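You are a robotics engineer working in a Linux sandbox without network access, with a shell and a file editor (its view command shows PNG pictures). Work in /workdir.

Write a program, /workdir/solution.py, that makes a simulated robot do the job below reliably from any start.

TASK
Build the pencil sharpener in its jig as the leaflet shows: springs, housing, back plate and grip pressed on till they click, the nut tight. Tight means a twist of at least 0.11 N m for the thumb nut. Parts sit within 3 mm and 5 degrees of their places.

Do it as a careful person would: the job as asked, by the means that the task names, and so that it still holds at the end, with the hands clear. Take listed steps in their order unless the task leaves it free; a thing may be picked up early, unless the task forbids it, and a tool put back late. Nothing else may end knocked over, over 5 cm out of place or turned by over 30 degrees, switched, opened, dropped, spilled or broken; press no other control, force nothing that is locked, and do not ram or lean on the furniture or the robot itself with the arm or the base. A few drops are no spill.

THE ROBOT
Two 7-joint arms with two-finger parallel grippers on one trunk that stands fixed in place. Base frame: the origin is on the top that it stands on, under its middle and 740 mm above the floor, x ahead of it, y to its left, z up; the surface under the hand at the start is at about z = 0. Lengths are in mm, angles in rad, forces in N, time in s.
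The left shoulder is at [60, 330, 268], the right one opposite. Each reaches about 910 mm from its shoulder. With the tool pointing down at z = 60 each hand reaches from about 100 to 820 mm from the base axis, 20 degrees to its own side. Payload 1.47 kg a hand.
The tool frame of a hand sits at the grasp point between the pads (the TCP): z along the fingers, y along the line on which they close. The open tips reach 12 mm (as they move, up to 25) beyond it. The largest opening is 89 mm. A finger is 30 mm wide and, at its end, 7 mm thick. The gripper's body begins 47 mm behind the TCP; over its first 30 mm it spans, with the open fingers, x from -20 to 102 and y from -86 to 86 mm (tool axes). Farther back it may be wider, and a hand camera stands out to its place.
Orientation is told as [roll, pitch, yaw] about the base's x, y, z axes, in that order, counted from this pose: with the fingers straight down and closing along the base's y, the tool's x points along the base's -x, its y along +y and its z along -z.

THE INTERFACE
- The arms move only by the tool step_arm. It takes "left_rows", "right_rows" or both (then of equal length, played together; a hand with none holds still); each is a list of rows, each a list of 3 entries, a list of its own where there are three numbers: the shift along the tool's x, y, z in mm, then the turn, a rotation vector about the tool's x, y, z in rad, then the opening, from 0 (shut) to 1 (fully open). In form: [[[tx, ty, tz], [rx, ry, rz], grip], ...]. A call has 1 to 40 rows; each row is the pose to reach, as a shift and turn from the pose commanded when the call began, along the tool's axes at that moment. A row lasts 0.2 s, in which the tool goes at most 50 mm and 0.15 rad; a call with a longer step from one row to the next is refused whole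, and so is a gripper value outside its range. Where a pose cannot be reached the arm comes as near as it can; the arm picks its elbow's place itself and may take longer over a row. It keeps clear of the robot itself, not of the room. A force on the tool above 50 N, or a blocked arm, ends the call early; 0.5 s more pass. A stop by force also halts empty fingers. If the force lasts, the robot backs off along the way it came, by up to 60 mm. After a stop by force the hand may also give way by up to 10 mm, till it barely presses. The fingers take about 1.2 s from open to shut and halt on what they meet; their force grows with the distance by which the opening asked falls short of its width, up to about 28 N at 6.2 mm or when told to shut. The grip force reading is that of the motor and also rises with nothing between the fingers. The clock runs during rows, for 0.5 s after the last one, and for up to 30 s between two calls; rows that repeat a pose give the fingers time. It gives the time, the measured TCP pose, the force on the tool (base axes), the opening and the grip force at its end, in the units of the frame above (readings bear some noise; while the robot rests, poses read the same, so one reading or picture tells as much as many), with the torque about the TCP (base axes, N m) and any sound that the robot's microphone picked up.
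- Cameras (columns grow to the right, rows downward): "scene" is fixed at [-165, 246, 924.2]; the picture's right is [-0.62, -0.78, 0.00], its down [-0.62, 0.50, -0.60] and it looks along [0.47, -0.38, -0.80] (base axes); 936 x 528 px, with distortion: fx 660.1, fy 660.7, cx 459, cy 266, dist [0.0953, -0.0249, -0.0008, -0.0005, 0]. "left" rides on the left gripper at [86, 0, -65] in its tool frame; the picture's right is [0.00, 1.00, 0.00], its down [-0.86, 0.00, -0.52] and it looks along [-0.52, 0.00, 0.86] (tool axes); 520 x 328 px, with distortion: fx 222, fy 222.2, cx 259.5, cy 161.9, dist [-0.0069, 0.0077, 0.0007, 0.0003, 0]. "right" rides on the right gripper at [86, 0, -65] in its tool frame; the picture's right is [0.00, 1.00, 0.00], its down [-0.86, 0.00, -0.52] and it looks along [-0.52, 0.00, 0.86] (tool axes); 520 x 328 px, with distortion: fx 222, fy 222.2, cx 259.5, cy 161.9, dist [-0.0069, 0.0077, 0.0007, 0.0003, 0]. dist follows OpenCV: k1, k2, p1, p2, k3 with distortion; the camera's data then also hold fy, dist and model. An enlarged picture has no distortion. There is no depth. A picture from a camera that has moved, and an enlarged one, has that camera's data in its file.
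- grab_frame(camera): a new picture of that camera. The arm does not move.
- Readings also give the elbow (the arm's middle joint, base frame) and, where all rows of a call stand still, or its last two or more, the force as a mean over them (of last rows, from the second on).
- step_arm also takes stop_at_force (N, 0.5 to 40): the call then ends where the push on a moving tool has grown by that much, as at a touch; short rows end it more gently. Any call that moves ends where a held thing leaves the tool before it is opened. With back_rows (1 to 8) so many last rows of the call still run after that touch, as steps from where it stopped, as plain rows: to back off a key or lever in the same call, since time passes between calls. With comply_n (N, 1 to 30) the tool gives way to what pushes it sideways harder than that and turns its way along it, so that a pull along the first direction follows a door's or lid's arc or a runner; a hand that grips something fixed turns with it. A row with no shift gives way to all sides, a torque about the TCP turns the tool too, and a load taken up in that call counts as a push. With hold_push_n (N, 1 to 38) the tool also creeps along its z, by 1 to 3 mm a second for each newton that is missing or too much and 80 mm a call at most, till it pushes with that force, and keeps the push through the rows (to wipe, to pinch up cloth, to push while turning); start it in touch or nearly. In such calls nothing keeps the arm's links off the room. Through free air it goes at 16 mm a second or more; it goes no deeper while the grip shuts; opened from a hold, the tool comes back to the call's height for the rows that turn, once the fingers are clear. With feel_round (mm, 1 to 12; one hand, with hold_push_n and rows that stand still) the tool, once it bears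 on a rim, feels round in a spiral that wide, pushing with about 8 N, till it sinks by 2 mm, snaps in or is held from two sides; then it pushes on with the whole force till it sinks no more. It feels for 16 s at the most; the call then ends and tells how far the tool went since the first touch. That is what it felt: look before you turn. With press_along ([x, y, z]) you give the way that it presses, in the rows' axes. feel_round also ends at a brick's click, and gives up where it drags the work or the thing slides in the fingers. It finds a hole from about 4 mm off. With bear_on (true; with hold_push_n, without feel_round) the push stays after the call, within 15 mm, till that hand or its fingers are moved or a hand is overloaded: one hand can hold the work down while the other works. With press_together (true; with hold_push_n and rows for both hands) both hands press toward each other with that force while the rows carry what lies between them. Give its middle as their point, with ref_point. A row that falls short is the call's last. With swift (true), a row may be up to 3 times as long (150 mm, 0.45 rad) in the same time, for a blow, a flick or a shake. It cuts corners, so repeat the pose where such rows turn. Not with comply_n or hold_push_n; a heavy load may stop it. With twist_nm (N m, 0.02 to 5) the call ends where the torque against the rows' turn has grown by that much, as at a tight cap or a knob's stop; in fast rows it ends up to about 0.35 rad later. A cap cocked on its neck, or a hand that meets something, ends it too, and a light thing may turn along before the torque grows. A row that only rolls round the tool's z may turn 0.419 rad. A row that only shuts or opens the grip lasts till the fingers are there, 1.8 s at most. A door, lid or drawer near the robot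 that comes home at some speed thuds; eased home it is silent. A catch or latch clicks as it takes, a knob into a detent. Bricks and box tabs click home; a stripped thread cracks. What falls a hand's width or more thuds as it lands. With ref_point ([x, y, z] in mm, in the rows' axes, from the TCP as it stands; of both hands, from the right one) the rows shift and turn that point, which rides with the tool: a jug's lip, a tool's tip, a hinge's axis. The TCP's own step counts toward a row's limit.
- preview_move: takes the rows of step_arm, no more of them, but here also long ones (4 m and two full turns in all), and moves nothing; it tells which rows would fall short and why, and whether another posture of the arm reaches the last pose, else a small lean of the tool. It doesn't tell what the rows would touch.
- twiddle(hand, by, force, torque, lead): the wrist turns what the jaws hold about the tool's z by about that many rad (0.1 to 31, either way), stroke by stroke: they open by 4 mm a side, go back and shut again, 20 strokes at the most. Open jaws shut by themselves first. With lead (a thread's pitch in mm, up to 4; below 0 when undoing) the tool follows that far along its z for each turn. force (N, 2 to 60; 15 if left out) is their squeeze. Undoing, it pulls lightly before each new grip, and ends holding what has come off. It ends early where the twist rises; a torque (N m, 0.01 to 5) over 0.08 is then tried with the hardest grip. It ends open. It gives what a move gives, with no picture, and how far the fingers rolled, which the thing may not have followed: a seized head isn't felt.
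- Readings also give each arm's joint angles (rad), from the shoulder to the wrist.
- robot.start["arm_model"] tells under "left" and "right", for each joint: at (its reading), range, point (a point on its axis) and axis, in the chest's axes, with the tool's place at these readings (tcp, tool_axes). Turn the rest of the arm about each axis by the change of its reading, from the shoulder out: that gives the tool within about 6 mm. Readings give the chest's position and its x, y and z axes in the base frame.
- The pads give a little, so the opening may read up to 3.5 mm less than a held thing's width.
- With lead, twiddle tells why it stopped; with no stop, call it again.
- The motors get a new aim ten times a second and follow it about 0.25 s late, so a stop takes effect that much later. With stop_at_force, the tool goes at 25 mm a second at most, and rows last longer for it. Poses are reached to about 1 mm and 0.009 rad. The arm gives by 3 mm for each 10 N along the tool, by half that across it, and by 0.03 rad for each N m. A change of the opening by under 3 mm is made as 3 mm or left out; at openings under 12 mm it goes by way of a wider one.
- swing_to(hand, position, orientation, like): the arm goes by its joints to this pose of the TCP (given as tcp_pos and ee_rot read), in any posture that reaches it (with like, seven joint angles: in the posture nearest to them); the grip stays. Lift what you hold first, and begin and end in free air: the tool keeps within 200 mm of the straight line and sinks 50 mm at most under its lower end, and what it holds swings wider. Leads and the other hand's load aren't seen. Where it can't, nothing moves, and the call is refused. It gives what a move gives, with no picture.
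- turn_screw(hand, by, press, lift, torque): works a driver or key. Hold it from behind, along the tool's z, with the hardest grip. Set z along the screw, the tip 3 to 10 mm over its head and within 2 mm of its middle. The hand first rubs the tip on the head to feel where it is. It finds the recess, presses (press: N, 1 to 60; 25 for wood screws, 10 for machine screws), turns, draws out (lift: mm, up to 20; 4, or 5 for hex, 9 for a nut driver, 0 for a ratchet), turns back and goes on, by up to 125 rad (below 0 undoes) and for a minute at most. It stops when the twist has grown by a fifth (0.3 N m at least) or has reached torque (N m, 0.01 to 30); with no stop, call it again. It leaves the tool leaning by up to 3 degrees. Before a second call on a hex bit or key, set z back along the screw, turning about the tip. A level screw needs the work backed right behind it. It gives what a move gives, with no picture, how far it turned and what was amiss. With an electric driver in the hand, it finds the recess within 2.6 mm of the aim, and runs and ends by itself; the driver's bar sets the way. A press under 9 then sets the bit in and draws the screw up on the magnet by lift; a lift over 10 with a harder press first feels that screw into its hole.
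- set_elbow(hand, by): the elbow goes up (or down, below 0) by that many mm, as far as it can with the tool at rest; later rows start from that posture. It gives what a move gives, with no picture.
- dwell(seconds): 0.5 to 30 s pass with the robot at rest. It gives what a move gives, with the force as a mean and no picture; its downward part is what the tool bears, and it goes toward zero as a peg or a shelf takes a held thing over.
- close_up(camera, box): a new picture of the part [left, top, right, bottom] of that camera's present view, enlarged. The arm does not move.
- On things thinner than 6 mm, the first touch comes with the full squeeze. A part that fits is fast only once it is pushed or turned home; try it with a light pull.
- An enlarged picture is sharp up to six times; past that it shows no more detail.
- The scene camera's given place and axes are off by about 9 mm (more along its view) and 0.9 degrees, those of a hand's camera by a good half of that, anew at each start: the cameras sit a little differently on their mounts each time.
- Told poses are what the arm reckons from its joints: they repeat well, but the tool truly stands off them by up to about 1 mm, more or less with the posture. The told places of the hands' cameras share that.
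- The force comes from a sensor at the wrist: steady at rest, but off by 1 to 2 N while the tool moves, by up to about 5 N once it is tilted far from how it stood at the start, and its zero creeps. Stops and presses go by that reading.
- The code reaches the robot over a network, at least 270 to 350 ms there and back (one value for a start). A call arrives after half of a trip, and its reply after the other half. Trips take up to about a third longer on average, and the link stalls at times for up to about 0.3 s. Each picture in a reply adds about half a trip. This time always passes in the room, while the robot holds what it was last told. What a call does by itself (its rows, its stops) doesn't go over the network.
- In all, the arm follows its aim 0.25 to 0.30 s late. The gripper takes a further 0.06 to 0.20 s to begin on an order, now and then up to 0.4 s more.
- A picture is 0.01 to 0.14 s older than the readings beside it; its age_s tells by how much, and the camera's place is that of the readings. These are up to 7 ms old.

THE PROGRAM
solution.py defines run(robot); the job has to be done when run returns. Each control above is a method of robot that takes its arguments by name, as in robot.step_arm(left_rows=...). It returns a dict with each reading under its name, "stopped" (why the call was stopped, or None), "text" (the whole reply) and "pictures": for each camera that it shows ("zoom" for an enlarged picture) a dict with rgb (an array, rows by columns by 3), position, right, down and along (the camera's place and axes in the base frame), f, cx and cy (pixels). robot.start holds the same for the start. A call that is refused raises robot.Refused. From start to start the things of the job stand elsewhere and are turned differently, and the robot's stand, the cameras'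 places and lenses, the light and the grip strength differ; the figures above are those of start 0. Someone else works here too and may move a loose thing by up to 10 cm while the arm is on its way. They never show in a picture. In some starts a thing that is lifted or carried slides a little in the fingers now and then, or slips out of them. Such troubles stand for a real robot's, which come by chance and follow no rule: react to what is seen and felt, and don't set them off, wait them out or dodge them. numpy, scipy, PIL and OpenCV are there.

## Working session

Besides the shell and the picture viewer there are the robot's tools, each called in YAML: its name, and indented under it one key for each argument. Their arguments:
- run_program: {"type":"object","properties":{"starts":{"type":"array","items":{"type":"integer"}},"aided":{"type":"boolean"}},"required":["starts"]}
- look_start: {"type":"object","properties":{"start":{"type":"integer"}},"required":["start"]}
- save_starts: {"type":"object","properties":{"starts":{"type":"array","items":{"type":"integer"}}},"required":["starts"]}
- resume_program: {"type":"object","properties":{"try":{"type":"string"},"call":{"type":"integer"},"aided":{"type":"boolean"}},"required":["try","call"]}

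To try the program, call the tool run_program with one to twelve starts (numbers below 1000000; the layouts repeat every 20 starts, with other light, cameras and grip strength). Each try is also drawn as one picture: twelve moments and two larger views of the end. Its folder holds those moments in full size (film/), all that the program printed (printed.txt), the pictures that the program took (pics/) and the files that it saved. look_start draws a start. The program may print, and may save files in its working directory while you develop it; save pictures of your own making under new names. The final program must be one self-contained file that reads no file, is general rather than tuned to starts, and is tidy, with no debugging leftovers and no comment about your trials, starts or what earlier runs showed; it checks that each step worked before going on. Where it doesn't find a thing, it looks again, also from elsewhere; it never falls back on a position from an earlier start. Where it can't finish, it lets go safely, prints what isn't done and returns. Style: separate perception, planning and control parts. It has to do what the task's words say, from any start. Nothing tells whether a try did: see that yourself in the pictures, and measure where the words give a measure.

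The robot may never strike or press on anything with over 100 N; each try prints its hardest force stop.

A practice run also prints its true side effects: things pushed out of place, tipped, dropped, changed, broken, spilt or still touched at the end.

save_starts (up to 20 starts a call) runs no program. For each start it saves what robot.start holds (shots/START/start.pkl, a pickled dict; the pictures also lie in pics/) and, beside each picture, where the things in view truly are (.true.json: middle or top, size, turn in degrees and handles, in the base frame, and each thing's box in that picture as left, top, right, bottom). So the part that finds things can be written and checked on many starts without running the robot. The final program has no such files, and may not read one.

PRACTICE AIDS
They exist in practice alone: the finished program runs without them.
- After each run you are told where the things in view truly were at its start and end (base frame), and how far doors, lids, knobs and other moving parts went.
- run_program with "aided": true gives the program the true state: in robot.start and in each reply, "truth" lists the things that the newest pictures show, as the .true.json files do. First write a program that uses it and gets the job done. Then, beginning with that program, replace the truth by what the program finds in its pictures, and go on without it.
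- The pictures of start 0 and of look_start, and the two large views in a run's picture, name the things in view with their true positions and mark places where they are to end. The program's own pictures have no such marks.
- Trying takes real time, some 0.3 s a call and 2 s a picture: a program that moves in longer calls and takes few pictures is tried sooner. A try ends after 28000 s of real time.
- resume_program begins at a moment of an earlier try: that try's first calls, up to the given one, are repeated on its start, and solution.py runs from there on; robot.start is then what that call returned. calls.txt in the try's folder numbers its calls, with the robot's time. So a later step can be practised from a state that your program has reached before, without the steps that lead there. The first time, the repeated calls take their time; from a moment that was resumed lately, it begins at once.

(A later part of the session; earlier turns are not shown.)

View /workdir/pics/m.png

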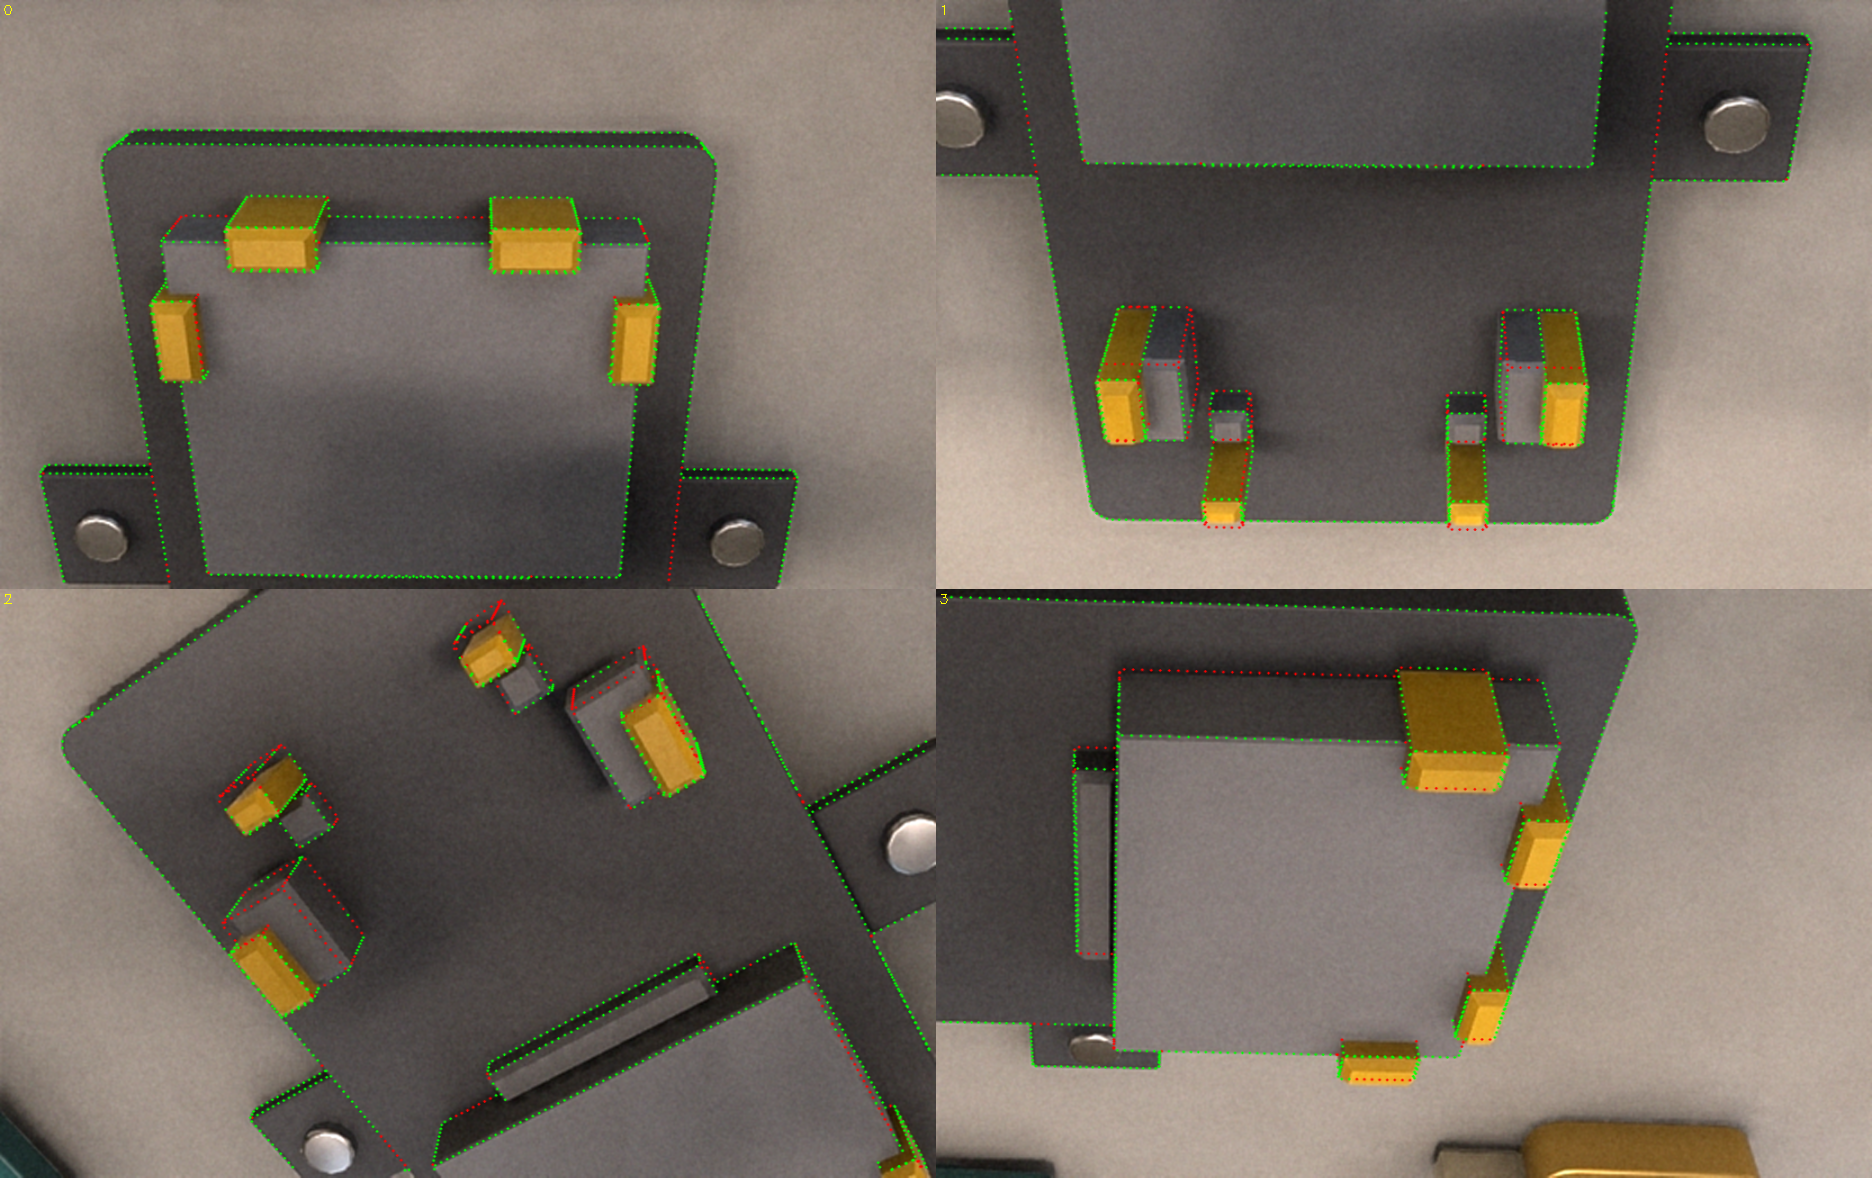

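```bash
cd /workdir; ls -la . src dev runs; wc -l src/* dev/*.py
```

```text
.:
total 48
drwxr-xr-x  8 agent agent  4096 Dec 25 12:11 .
drwxr-xr-x 22 root  root   4096 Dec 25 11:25 ..
drwxr-xr-x  2 agent agent  4096 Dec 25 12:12 dev
drwxr-xr-x  2 agent agent  4096 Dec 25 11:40 pics
drwxr-xr-x 12 agent agent  4096 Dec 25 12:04 runs
drwxr-xr-x 22 agent agent  4096 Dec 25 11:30 shots
-rw-r--r--  1 agent agent 10709 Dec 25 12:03 solution.py
drwxr-xr-x  2 agent agent  4096 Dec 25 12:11 src
drwxr-xr-x  3 agent agent  4096 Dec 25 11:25 start0

dev:
total 56
drwxr-xr-x 2 agent agent 4096 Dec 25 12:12 .
drwxr-xr-x 8 agent agent 4096 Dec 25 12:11 ..
-rw-r--r-- 1 agent agent  176 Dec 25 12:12 X8r.npy
-rw-r--r-- 1 agent agent 3630 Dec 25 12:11 ba.py
-rw-r--r-- 1 agent agent 4764 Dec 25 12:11 models_par.py
-rw-r--r-- 1 agent agent  849 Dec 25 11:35 mont.py
-rw-r--r-- 1 agent agent 1607 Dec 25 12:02 ortho.py
-rw-r--r-- 1 agent agent  855 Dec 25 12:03 prof.py
-rw-r--r-- 1 agent agent  268 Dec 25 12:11 t1.py
-rw-r--r-- 1 agent agent 1987 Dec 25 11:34 x0.py
-rw-r--r-- 1 agent agent 9172 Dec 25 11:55 x1.py

runs:
total 48
drwxr-xr-x 12 agent agent 4096 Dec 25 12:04 .
drwxr-xr-x  8 agent agent 4096 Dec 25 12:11 ..
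drwxr-xr-x  4 agent agent 4096 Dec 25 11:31 002_start0
drwxr-xr-x  4 agent agent 4096 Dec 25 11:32 003_start8
drwxr-xr-x  4 agent agent 4096 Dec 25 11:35 004_start0
drwxr-xr-x  4 agent agent 4096 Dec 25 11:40 005_start10
drwxr-xr-x  4 agent agent 4096 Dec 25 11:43 006_start8
drwxr-xr-x  4 agent agent 4096 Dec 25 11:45 007_start8
drwxr-xr-x  4 agent agent 4096 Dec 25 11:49 008_start8
drwxr-xr-x  4 agent agent 4096 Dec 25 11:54 009_start8
drwxr-xr-x  4 agent agent 4096 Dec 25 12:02 010_start8
drwxr-xr-x  4 agent agent 4096 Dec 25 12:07 011_start8

src:
total 28
drwxr-xr-x 2 agent agent 4096 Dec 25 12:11 .
drwxr-xr-x 8 agent agent 4096 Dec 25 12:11 ..
-rw-r--r-- 1 agent agent 2120 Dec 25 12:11 00_head.py
-rw-r--r-- 1 agent agent 7390 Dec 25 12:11 10_shape.py
-rw-r--r-- 1 agent agent 6243 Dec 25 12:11 20_view.py
   81 src/00_head.py
  154 src/10_shape.py
  124 src/20_view.py
   51 dev/ba.py
   69 dev/models_par.py
   14 dev/mont.py
   24 dev/ortho.py
   13 dev/prof.py
    5 dev/t1.py
   34 dev/x0.py
  159 dev/x1.py
  728 total
```

```bash
cd /workdir; cat src/00_head.py src/10_shape.py src/20_view.py
```

```text
"""Builds the pencil sharpener in its jig, step by step as the leaflet shows.

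Sections: geometry, part models, perception, planning, control, the job.
Lengths are in mm, angles in rad, forces in N.  Poses are 4x4 matrices.
"""
from dataclasses import dataclass, field

import cv2
import numpy as np
from scipy.spatial.transform import Rotation

# =============================================================================
# Geometry
# =============================================================================

TOOL_DOWN = np.diag([-1.0, 1.0, -1.0])


def rigid(rotation=np.eye(3), position=(0, 0, 0)):
    pose = np.eye(4)
    pose[:3, :3], pose[:3, 3] = rotation, position
    return pose


def flat(x=0.0, y=0.0, z=0.0, yaw=0.0):
    """Pose of an upright thing."""
    c, s = np.cos(yaw), np.sin(yaw)
    return rigid([[c, -s, 0], [s, c, 0], [0, 0, 1]], (x, y, z))


def pointing_down(x, y, z, yaw):
    """Pose of a tool whose fingers point straight down; its camera looks towards the yaw."""
    return flat(x, y, z, yaw) @ rigid(TOOL_DOWN)


def inverse(pose):
    return rigid(pose[:3, :3].T, -pose[:3, :3].T @ pose[:3, 3])


def apply(pose, points):
    return np.asarray(points, float) @ pose[:3, :3].T + pose[:3, 3]


def from_vector(vector):
    """Pose from a shift and a rotation vector."""
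    return rigid(Rotation.from_rotvec(vector[3:]).as_matrix(), vector[:3])


def to_vector(pose):
    return np.r_[pose[:3, 3], Rotation.from_matrix(pose[:3, :3]).as_rotvec()]


def shifted(pose, dx=0.0, dy=0.0, dz=0.0):
    return flat(dx, dy, dz) @ pose


def yaw_of(pose):
    return float(np.arctan2(pose[1, 0], pose[0, 0]))


def heading_of(tool):
    """The yaw of a tool that points down."""
    return float(np.arctan2(-tool[1, 0], -tool[0, 0]))


def tilt_of(pose):
    return float(np.arccos(min(1.0, abs(pose[2, 2]))))


def wrap(angle, period=2 * np.pi):
    return (angle + period / 2) % period - period / 2


def unit(vectors):
    return vectors / np.maximum(np.linalg.norm(vectors, axis=-1, keepdims=True), 1e-9)


def cross2(a, b):
    return a[..., 0] * b[..., 1] - a[..., 1] * b[..., 0]


# =============================================================================
# Part models
# =============================================================================

@dataclass
class Prism:
    """An upright solid between two heights; its first loop is the outline, the others are holes."""
    loops: list
    low: float
    high: float
    colour: str = ""
    clear: bool = False

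    def __post_init__(self):
        self.starts = np.vstack(self.loops)
        self.runs = np.vstack([np.roll(loop, -1, 0) - loop for loop in self.loops])
        self.corner_min, self.corner_max = self.starts.min(0), self.starts.max(0)

    def covers(self, xy):
        rise = xy[:, None, 1] - self.starts[:, 1]
        spans = (rise >= 0) != (rise - self.runs[:, 1] >= 0)
        left = cross2(self.runs, xy[:, None] - self.starts) * self.runs[:, 1] > 0
        return (spans & left).sum(1) % 2 == 1

    def blocks(self, points, eye):
        """Which of the sight lines from the points to the eye pass through this solid."""
        rays = eye - points
        slope = np.where(np.abs(rays[:, 2]) < 1e-6, 1e-6, rays[:, 2])
        t = np.sort(np.c_[self.low - points[:, 2], self.high - points[:, 2]] / slope[:, None], axis=1).clip(0, 1)
        a, b = points[:, :2] + t[:, :1] * rays[:, :2], points[:, :2] + t[:, 1:] * rays[:, :2]
        near = np.flatnonzero((t[:, 1] > t[:, 0]) & (np.maximum(a, b) > self.corner_min).all(1)
                              & (np.minimum(a, b) < self.corner_max).all(1))
        hit = np.zeros(len(points), bool)
        if len(near):
            a, step = a[near], (b - a)[near, None]
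            gap = self.starts - a[:, None]
            det = cross2(step, self.runs) + 1e-12
            s, u = cross2(gap, self.runs) / det, cross2(gap, step) / det
            hit[near] = ((s > 0) & (s < 1) & (u >= 0) & (u < 1)).any(1) | self.covers(a)
        return hit


class Shape:
    """A rigid thing: solids that hide and collide, and points on the edges that a camera can see.

    An edge point has a tangent and an outward direction.  With a radius it lies inside a rounded
    edge or on a cylinder's axis, and what is seen is the silhouette at that distance from it.
    """

    def __init__(self, spacing=1.0):
        self.spacing = spacing
        self.prisms = []
        self.rows = []
        self._edges = None

    @property
    def edges(self):
        if self._edges is None:
            table = np.vstack(self.rows)
            self._edges = table[:, :3], table[:, 3:6], table[:, 6:9], table[:, 9], table[:, 10]
        return self._edges

    def count(self, length, least=2):
        return max(least, int(round(length / self.spacing)))

    def add(self, points, tangents, outward, radius=0.0, weight=1.0):
        n = len(points)
        self.rows.append(np.c_[points, np.broadcast_to(tangents, (n, 3)), np.broadcast_to(outward, (n, 3)),
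                               np.full(n, radius), np.full(n, weight)])
        self._edges = None

    def line(self, a, b, outward, radius=0.0, weight=1.0):
        a, b = np.array(a, float), np.array(b, float)
        n = self.count(np.linalg.norm(b - a))
        self.add(a + np.outer((np.arange(n) + 0.5) / n, b - a), unit(b - a), outward, radius, weight)

    def arc(self, x, y, z, r, start=0.0, sweep=2 * np.pi, side=1, radius=0.0, weight=1.0):
        n = self.count(r * sweep, int(sweep * 4))
        angle = start + sweep * (np.arange(n) + 0.5) / n
        c, s, zero = np.cos(angle), np.sin(angle), np.zeros(n)
        self.add(np.c_[x + r * c, y + r * s, zero + z], np.c_[-s, c, zero], np.c_[side * c, side * s, zero + 0.5],
                 radius, weight)

    def flanks(self, x, y, r, low, high, weight=1.0):
        """The two silhouettes of an upright cylinder."""
        for a, b in ((low, high), (high, low)):
            self.line((x, y, a), (x, y, b), (0, 0, 0), r, weight)

    def rim(self, x0, x1, y0, y1, z, corners=(0, 0), side=1, radius=0.0, weight=1.0):
        """A level rectangle; corners are the radii at its low-x and high-x ends."""
        back, front = corners
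        self.line((x0 + back, y0, z), (x1 - front, y0, z), (0, -side, 0.5), radius, weight)
        self.line((x0 + back, y1, z), (x1 - front, y1, z), (0, side, 0.5), radius, weight)
        self.line((x0, y0 + back, z), (x0, y1 - back, z), (-side, 0, 0.5), radius, weight)
        self.line((x1, y0 + front, z), (x1, y1 - front, z), (side, 0, 0.5), radius, weight)
        for x, y, r, start in corner_arcs(x0, x1, y0, y1, corners):
            if r > 1:
                self.arc(x, y, z, r, start, np.pi / 2, side, radius, weight)

    def uprights(self, x0, x1, y0, y1, low, high, corners=(0, 0), weight=1.0):
        for x, y, r, start in corner_arcs(x0, x1, y0, y1, corners):
            if r > 0:
                self.flanks(x, y, r, low, high, weight)
            else:
                middle = start + np.pi / 4
                self.line((x, y, low), (x, y, high), (np.cos(middle), np.sin(middle), 0), 0, weight)

    def solid(self, outline, low, high, colour, holes=(), clear=False):
        self.prisms.append(Prism([outline, *holes], low, high, colour, clear))

    def box(self, x0, x1, y0, y1, low, high, colour, corners=(0, 0), holes=(), bevel=0.0, weight=1.0, foot=0.5):
        """A block; its top edges may be rounded by the bevel, and its foot line counts less."""
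        y0, y1 = sorted((y0, y1))
        self.solid(rectangle(x0, x1, y0, y1, corners), low, high - 0.6 * bevel, colour, holes)
        inner = tuple(max(0.0, r - bevel) for r in corners)
        self.rim(x0 + bevel, x1 - bevel, y0 + bevel, y1 - bevel, high - bevel, inner, 1, bevel, weight)
        if foot:
            self.rim(x0, x1, y0, y1, low, corners, weight=weight * foot)
        self.uprights(x0, x1, y0, y1, low, high - bevel, corners, weight)

    def cylinder(self, x, y, r, low, high, colour, bore=0.0, bevel=0.0, weight=1.0, foot=0.5):
        self.solid(circle(x, y, r), low, high - 0.6 * bevel, colour, [circle(x, y, bore)] if bore else ())
        self.flanks(x, y, r, low, high - bevel, weight)
        self.arc(x, y, high - bevel, r - bevel, radius=bevel, weight=weight)
        if foot:
            self.arc(x, y, low, r, weight=weight * foot)
        if bore:
            self.arc(x, y, high, bore, side=-1, weight=weight)

    def pin(self, x, y, r, low, high, colour, tip, taper=2.0, weight=1.0):
        """A rod whose end tapers to the tip radius."""
        self.solid(circle(x, y, r), low, high - taper, colour)
        self.solid(circle(x, y, tip), high - taper, high, colour)
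        self.flanks(x, y, r, low + 1, high - taper, weight)
        self.arc(x, y, high, tip, weight=weight)


def corner_arcs(x0, x1, y0, y1, corners):
    back, front = corners
    return [(x1 - front, y1 - front, front, 0.0), (x0 + back, y1 - back, back, np.pi / 2),
            (x0 + back, y0 + back, back, np.pi), (x1 - front, y0 + front, front, 1.5 * np.pi)]


def rectangle(x0, x1, y0, y1, corners=(0, 0)):
    return np.array([(x + r * np.cos(start + a), y + r * np.sin(start + a))
                     for x, y, r, start in corner_arcs(x0, x1, y0, y1, corners)
                     for a in np.linspace(0, np.pi / 2, 7 if r > 0 else 1)])


def circle(x, y, r):
    angle = np.linspace(0, 2 * np.pi, 16 if r < 6 else 32, endpoint=False)
    return np.c_[x + r * np.cos(angle), y + r * np.sin(angle)]


# =============================================================================
# Perception
# =============================================================================

class View:
    """An undistorted picture and the pose of its camera (x right, y down, z along the view)."""

    def __init__(self, picture, pose):
        self.rgb = picture["rgb"]
        self.focal = picture["f"]
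        self.centre = np.array([picture["cx"], picture["cy"]])
        self.size = np.array(self.rgb.shape[1::-1])
        self.pose = pose
        self._slopes = {}

    def project(self, points):
        local = (points - self.pose[:3, 3]) @ self.pose[:3, :3]
        return self.centre + self.focal * local[..., :2] / np.maximum(local[..., 2:], 1.0)

    def rays(self, pixels):
        pixels = (np.asarray(pixels, float) - self.centre) / self.focal
        return np.concatenate([pixels, np.ones_like(pixels[..., :1])], -1) @ self.pose[:3, :3].T

    def onto_plane(self, pixels, z):
        rays = self.rays(pixels)
        return self.pose[:3, 3] + rays * (z - self.pose[2, 3]) / np.minimum(rays[..., 2:], -1e-3)

    def contains(self, pixels, margin=3):
        return ((pixels > margin) & (pixels < self.size - 1 - margin)).all(-1)

    def slopes(self, blur):
        """Gradients of the logarithm of brightness and of two colour ratios, by column and by row."""
        if blur not in self._slopes:
            r, g, b = cv2.split(np.log(cv2.GaussianBlur(self.rgb.astype(np.float32), (0, 0), blur) + 25.0))
            picture = cv2.merge([(r + g + b) / 3, r - g, (r + g) / 2 - b])
            self._slopes[blur] = [cv2.Scharr(picture, -1, dx, 1 - dx, scale=blur / 32) for dx in (1, 0)]
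        return self._slopes[blur]

    def edge_strength(self, pixels, normals, offsets, blur):
        """How much each place along each normal looks like an edge that runs across the normal (0 to 1)."""
        tangents = normals[:, ::-1] * [-1, 1]
        across = along = 0.0
        for slide in (-1.5 * blur, 0.0, 1.5 * blur):
            at = ((pixels + slide * tangents)[:, None] + offsets[:, None] * normals[:, None]).astype(np.float32)
            gx, gy = (cv2.remap(g, at[..., 0], at[..., 1], cv2.INTER_LINEAR) for g in self.slopes(blur))
            across = across + gx * normals[:, None, :1] + gy * normals[:, None, 1:]
            along = along + gx * tangents[:, None, :1] + gy * tangents[:, None, 1:]
        size = np.linalg.norm(across, axis=2) / 3
        return size, np.maximum(0.0, size - 0.8 * np.linalg.norm(along, axis=2) / 3)


def hidden(points, eye, bodies):
    """Which points the bodies, as (shape, pose), hide from the eye."""
    result = np.zeros(len(points), bool)
    for shape, pose in bodies:
        back = inverse(pose)
        local, local_eye = apply(back, points), apply(back, eye)
        for prism in shape.prisms:
            if not prism.clear:
                result |= prism.blocks(local, local_eye)
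    return result


def contour(shape, pose, eye):
    """The shape's edge points as seen from the eye: places, tangents and outward directions."""
    points, tangents, outward, radius, _ = shape.edges
    points, tangents, outward = apply(pose, points), tangents @ pose[:3, :3].T, outward @ pose[:3, :3].T
    sight = unit(points - eye)
    side = unit(np.cross(tangents, sight))
    facing = (side * outward).sum(1)
    side[facing < -1e-6] *= -1
    rounded = radius > 0
    flank = rounded & (np.abs(outward).sum(1) < 1e-6)
    outward = np.where(flank[:, None], side, outward)
    on_silhouette = flank | ((outward * sight).sum(1) > -0.35)
    side = np.where(on_silhouette[:, None], side, unit(outward + 0.5 * pose[:3, 2]))
    return points + radius[:, None] * side, tangents, outward


class EdgeTrace:
    """The visible edge points of a shape in one view, with the picture's edges along their normals."""

    def __init__(self, view, shape, pose, others, reach, blur=1.0):
        eye = view.pose[:3, 3]
        points, tangents, outward = contour(shape, pose, eye)
        pixels = view.project(points)
        index = np.flatnonzero(view.contains(pixels))
        index = index[~hidden(points[index] + 0.25 * outward[index], eye, [(shape, pose)])]
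        if others:
            free = points[index] + 0.25 * outward[index] + 0.8 * unit(eye - points[index])
            index = index[~hidden(free, eye, others)]
        self.view, self.index = view, index
        self.points, self.pixels = points[index], pixels[index]
        run = view.project(self.points + 0.01 * tangents[index]) - self.pixels
        self.normals = unit(run)[:, ::-1] * [1, -1]
        self.scale = view.focal / np.linalg.norm(pose[:3, 3] - eye)
        self.weights = shape.edges[4][index] * np.minimum(1.0, np.linalg.norm(run, axis=1) / 0.01 / self.scale + 0.1)
        steps = int(np.ceil(max(4.0, reach * self.scale) / (0.6 * blur)))
        self.offsets = np.arange(-steps, steps + 1) * 0.6 * blur
        if len(index):
            size, strength = view.edge_strength(self.pixels, self.normals, self.offsets, blur)
            self._find_peaks(size, strength)

    def _find_peaks(self, size, strength):
        before, here, after = size[:, :-2], size[:, 1:-1], size[:, 2:]
        peak = (here > before) & (here >= after)
        quality = strength[:, 1:-1] ** 2
        quality = np.where(peak, quality / (quality + 0.025 ** 2), 0.0)
        bend = np.minimum(before - 2 * here + after, -1e-9)
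        place = self.offsets[1:-1] + np.clip(0.5 * (before - after) / bend, -1, 1) * (self.offsets[1] - self.offsets[0])
        best = np.argsort(-quality, axis=1)[:, :max(4, len(self.offsets) // 8)]
        self.peaks, self.quality = np.take_along_axis(place, best, 1), np.take_along_axis(quality, best, 1)

    def displacement(self, points):
        return ((self.view.project(points) - self.pixels) * self.normals).sum(-1)

    def match(self, shift, width):
        """For edge points shifted along their normals: how far off the picture's edge is, and how sure that is."""
        miss = self.peaks - shift[:, None]
        share = self.quality * np.exp(-0.5 * (miss / width) ** 2)
        total = share.sum(1)
        return (share * miss).sum(1) / (total + 1e-9), total / (total + 0.25), share.max(1)
```

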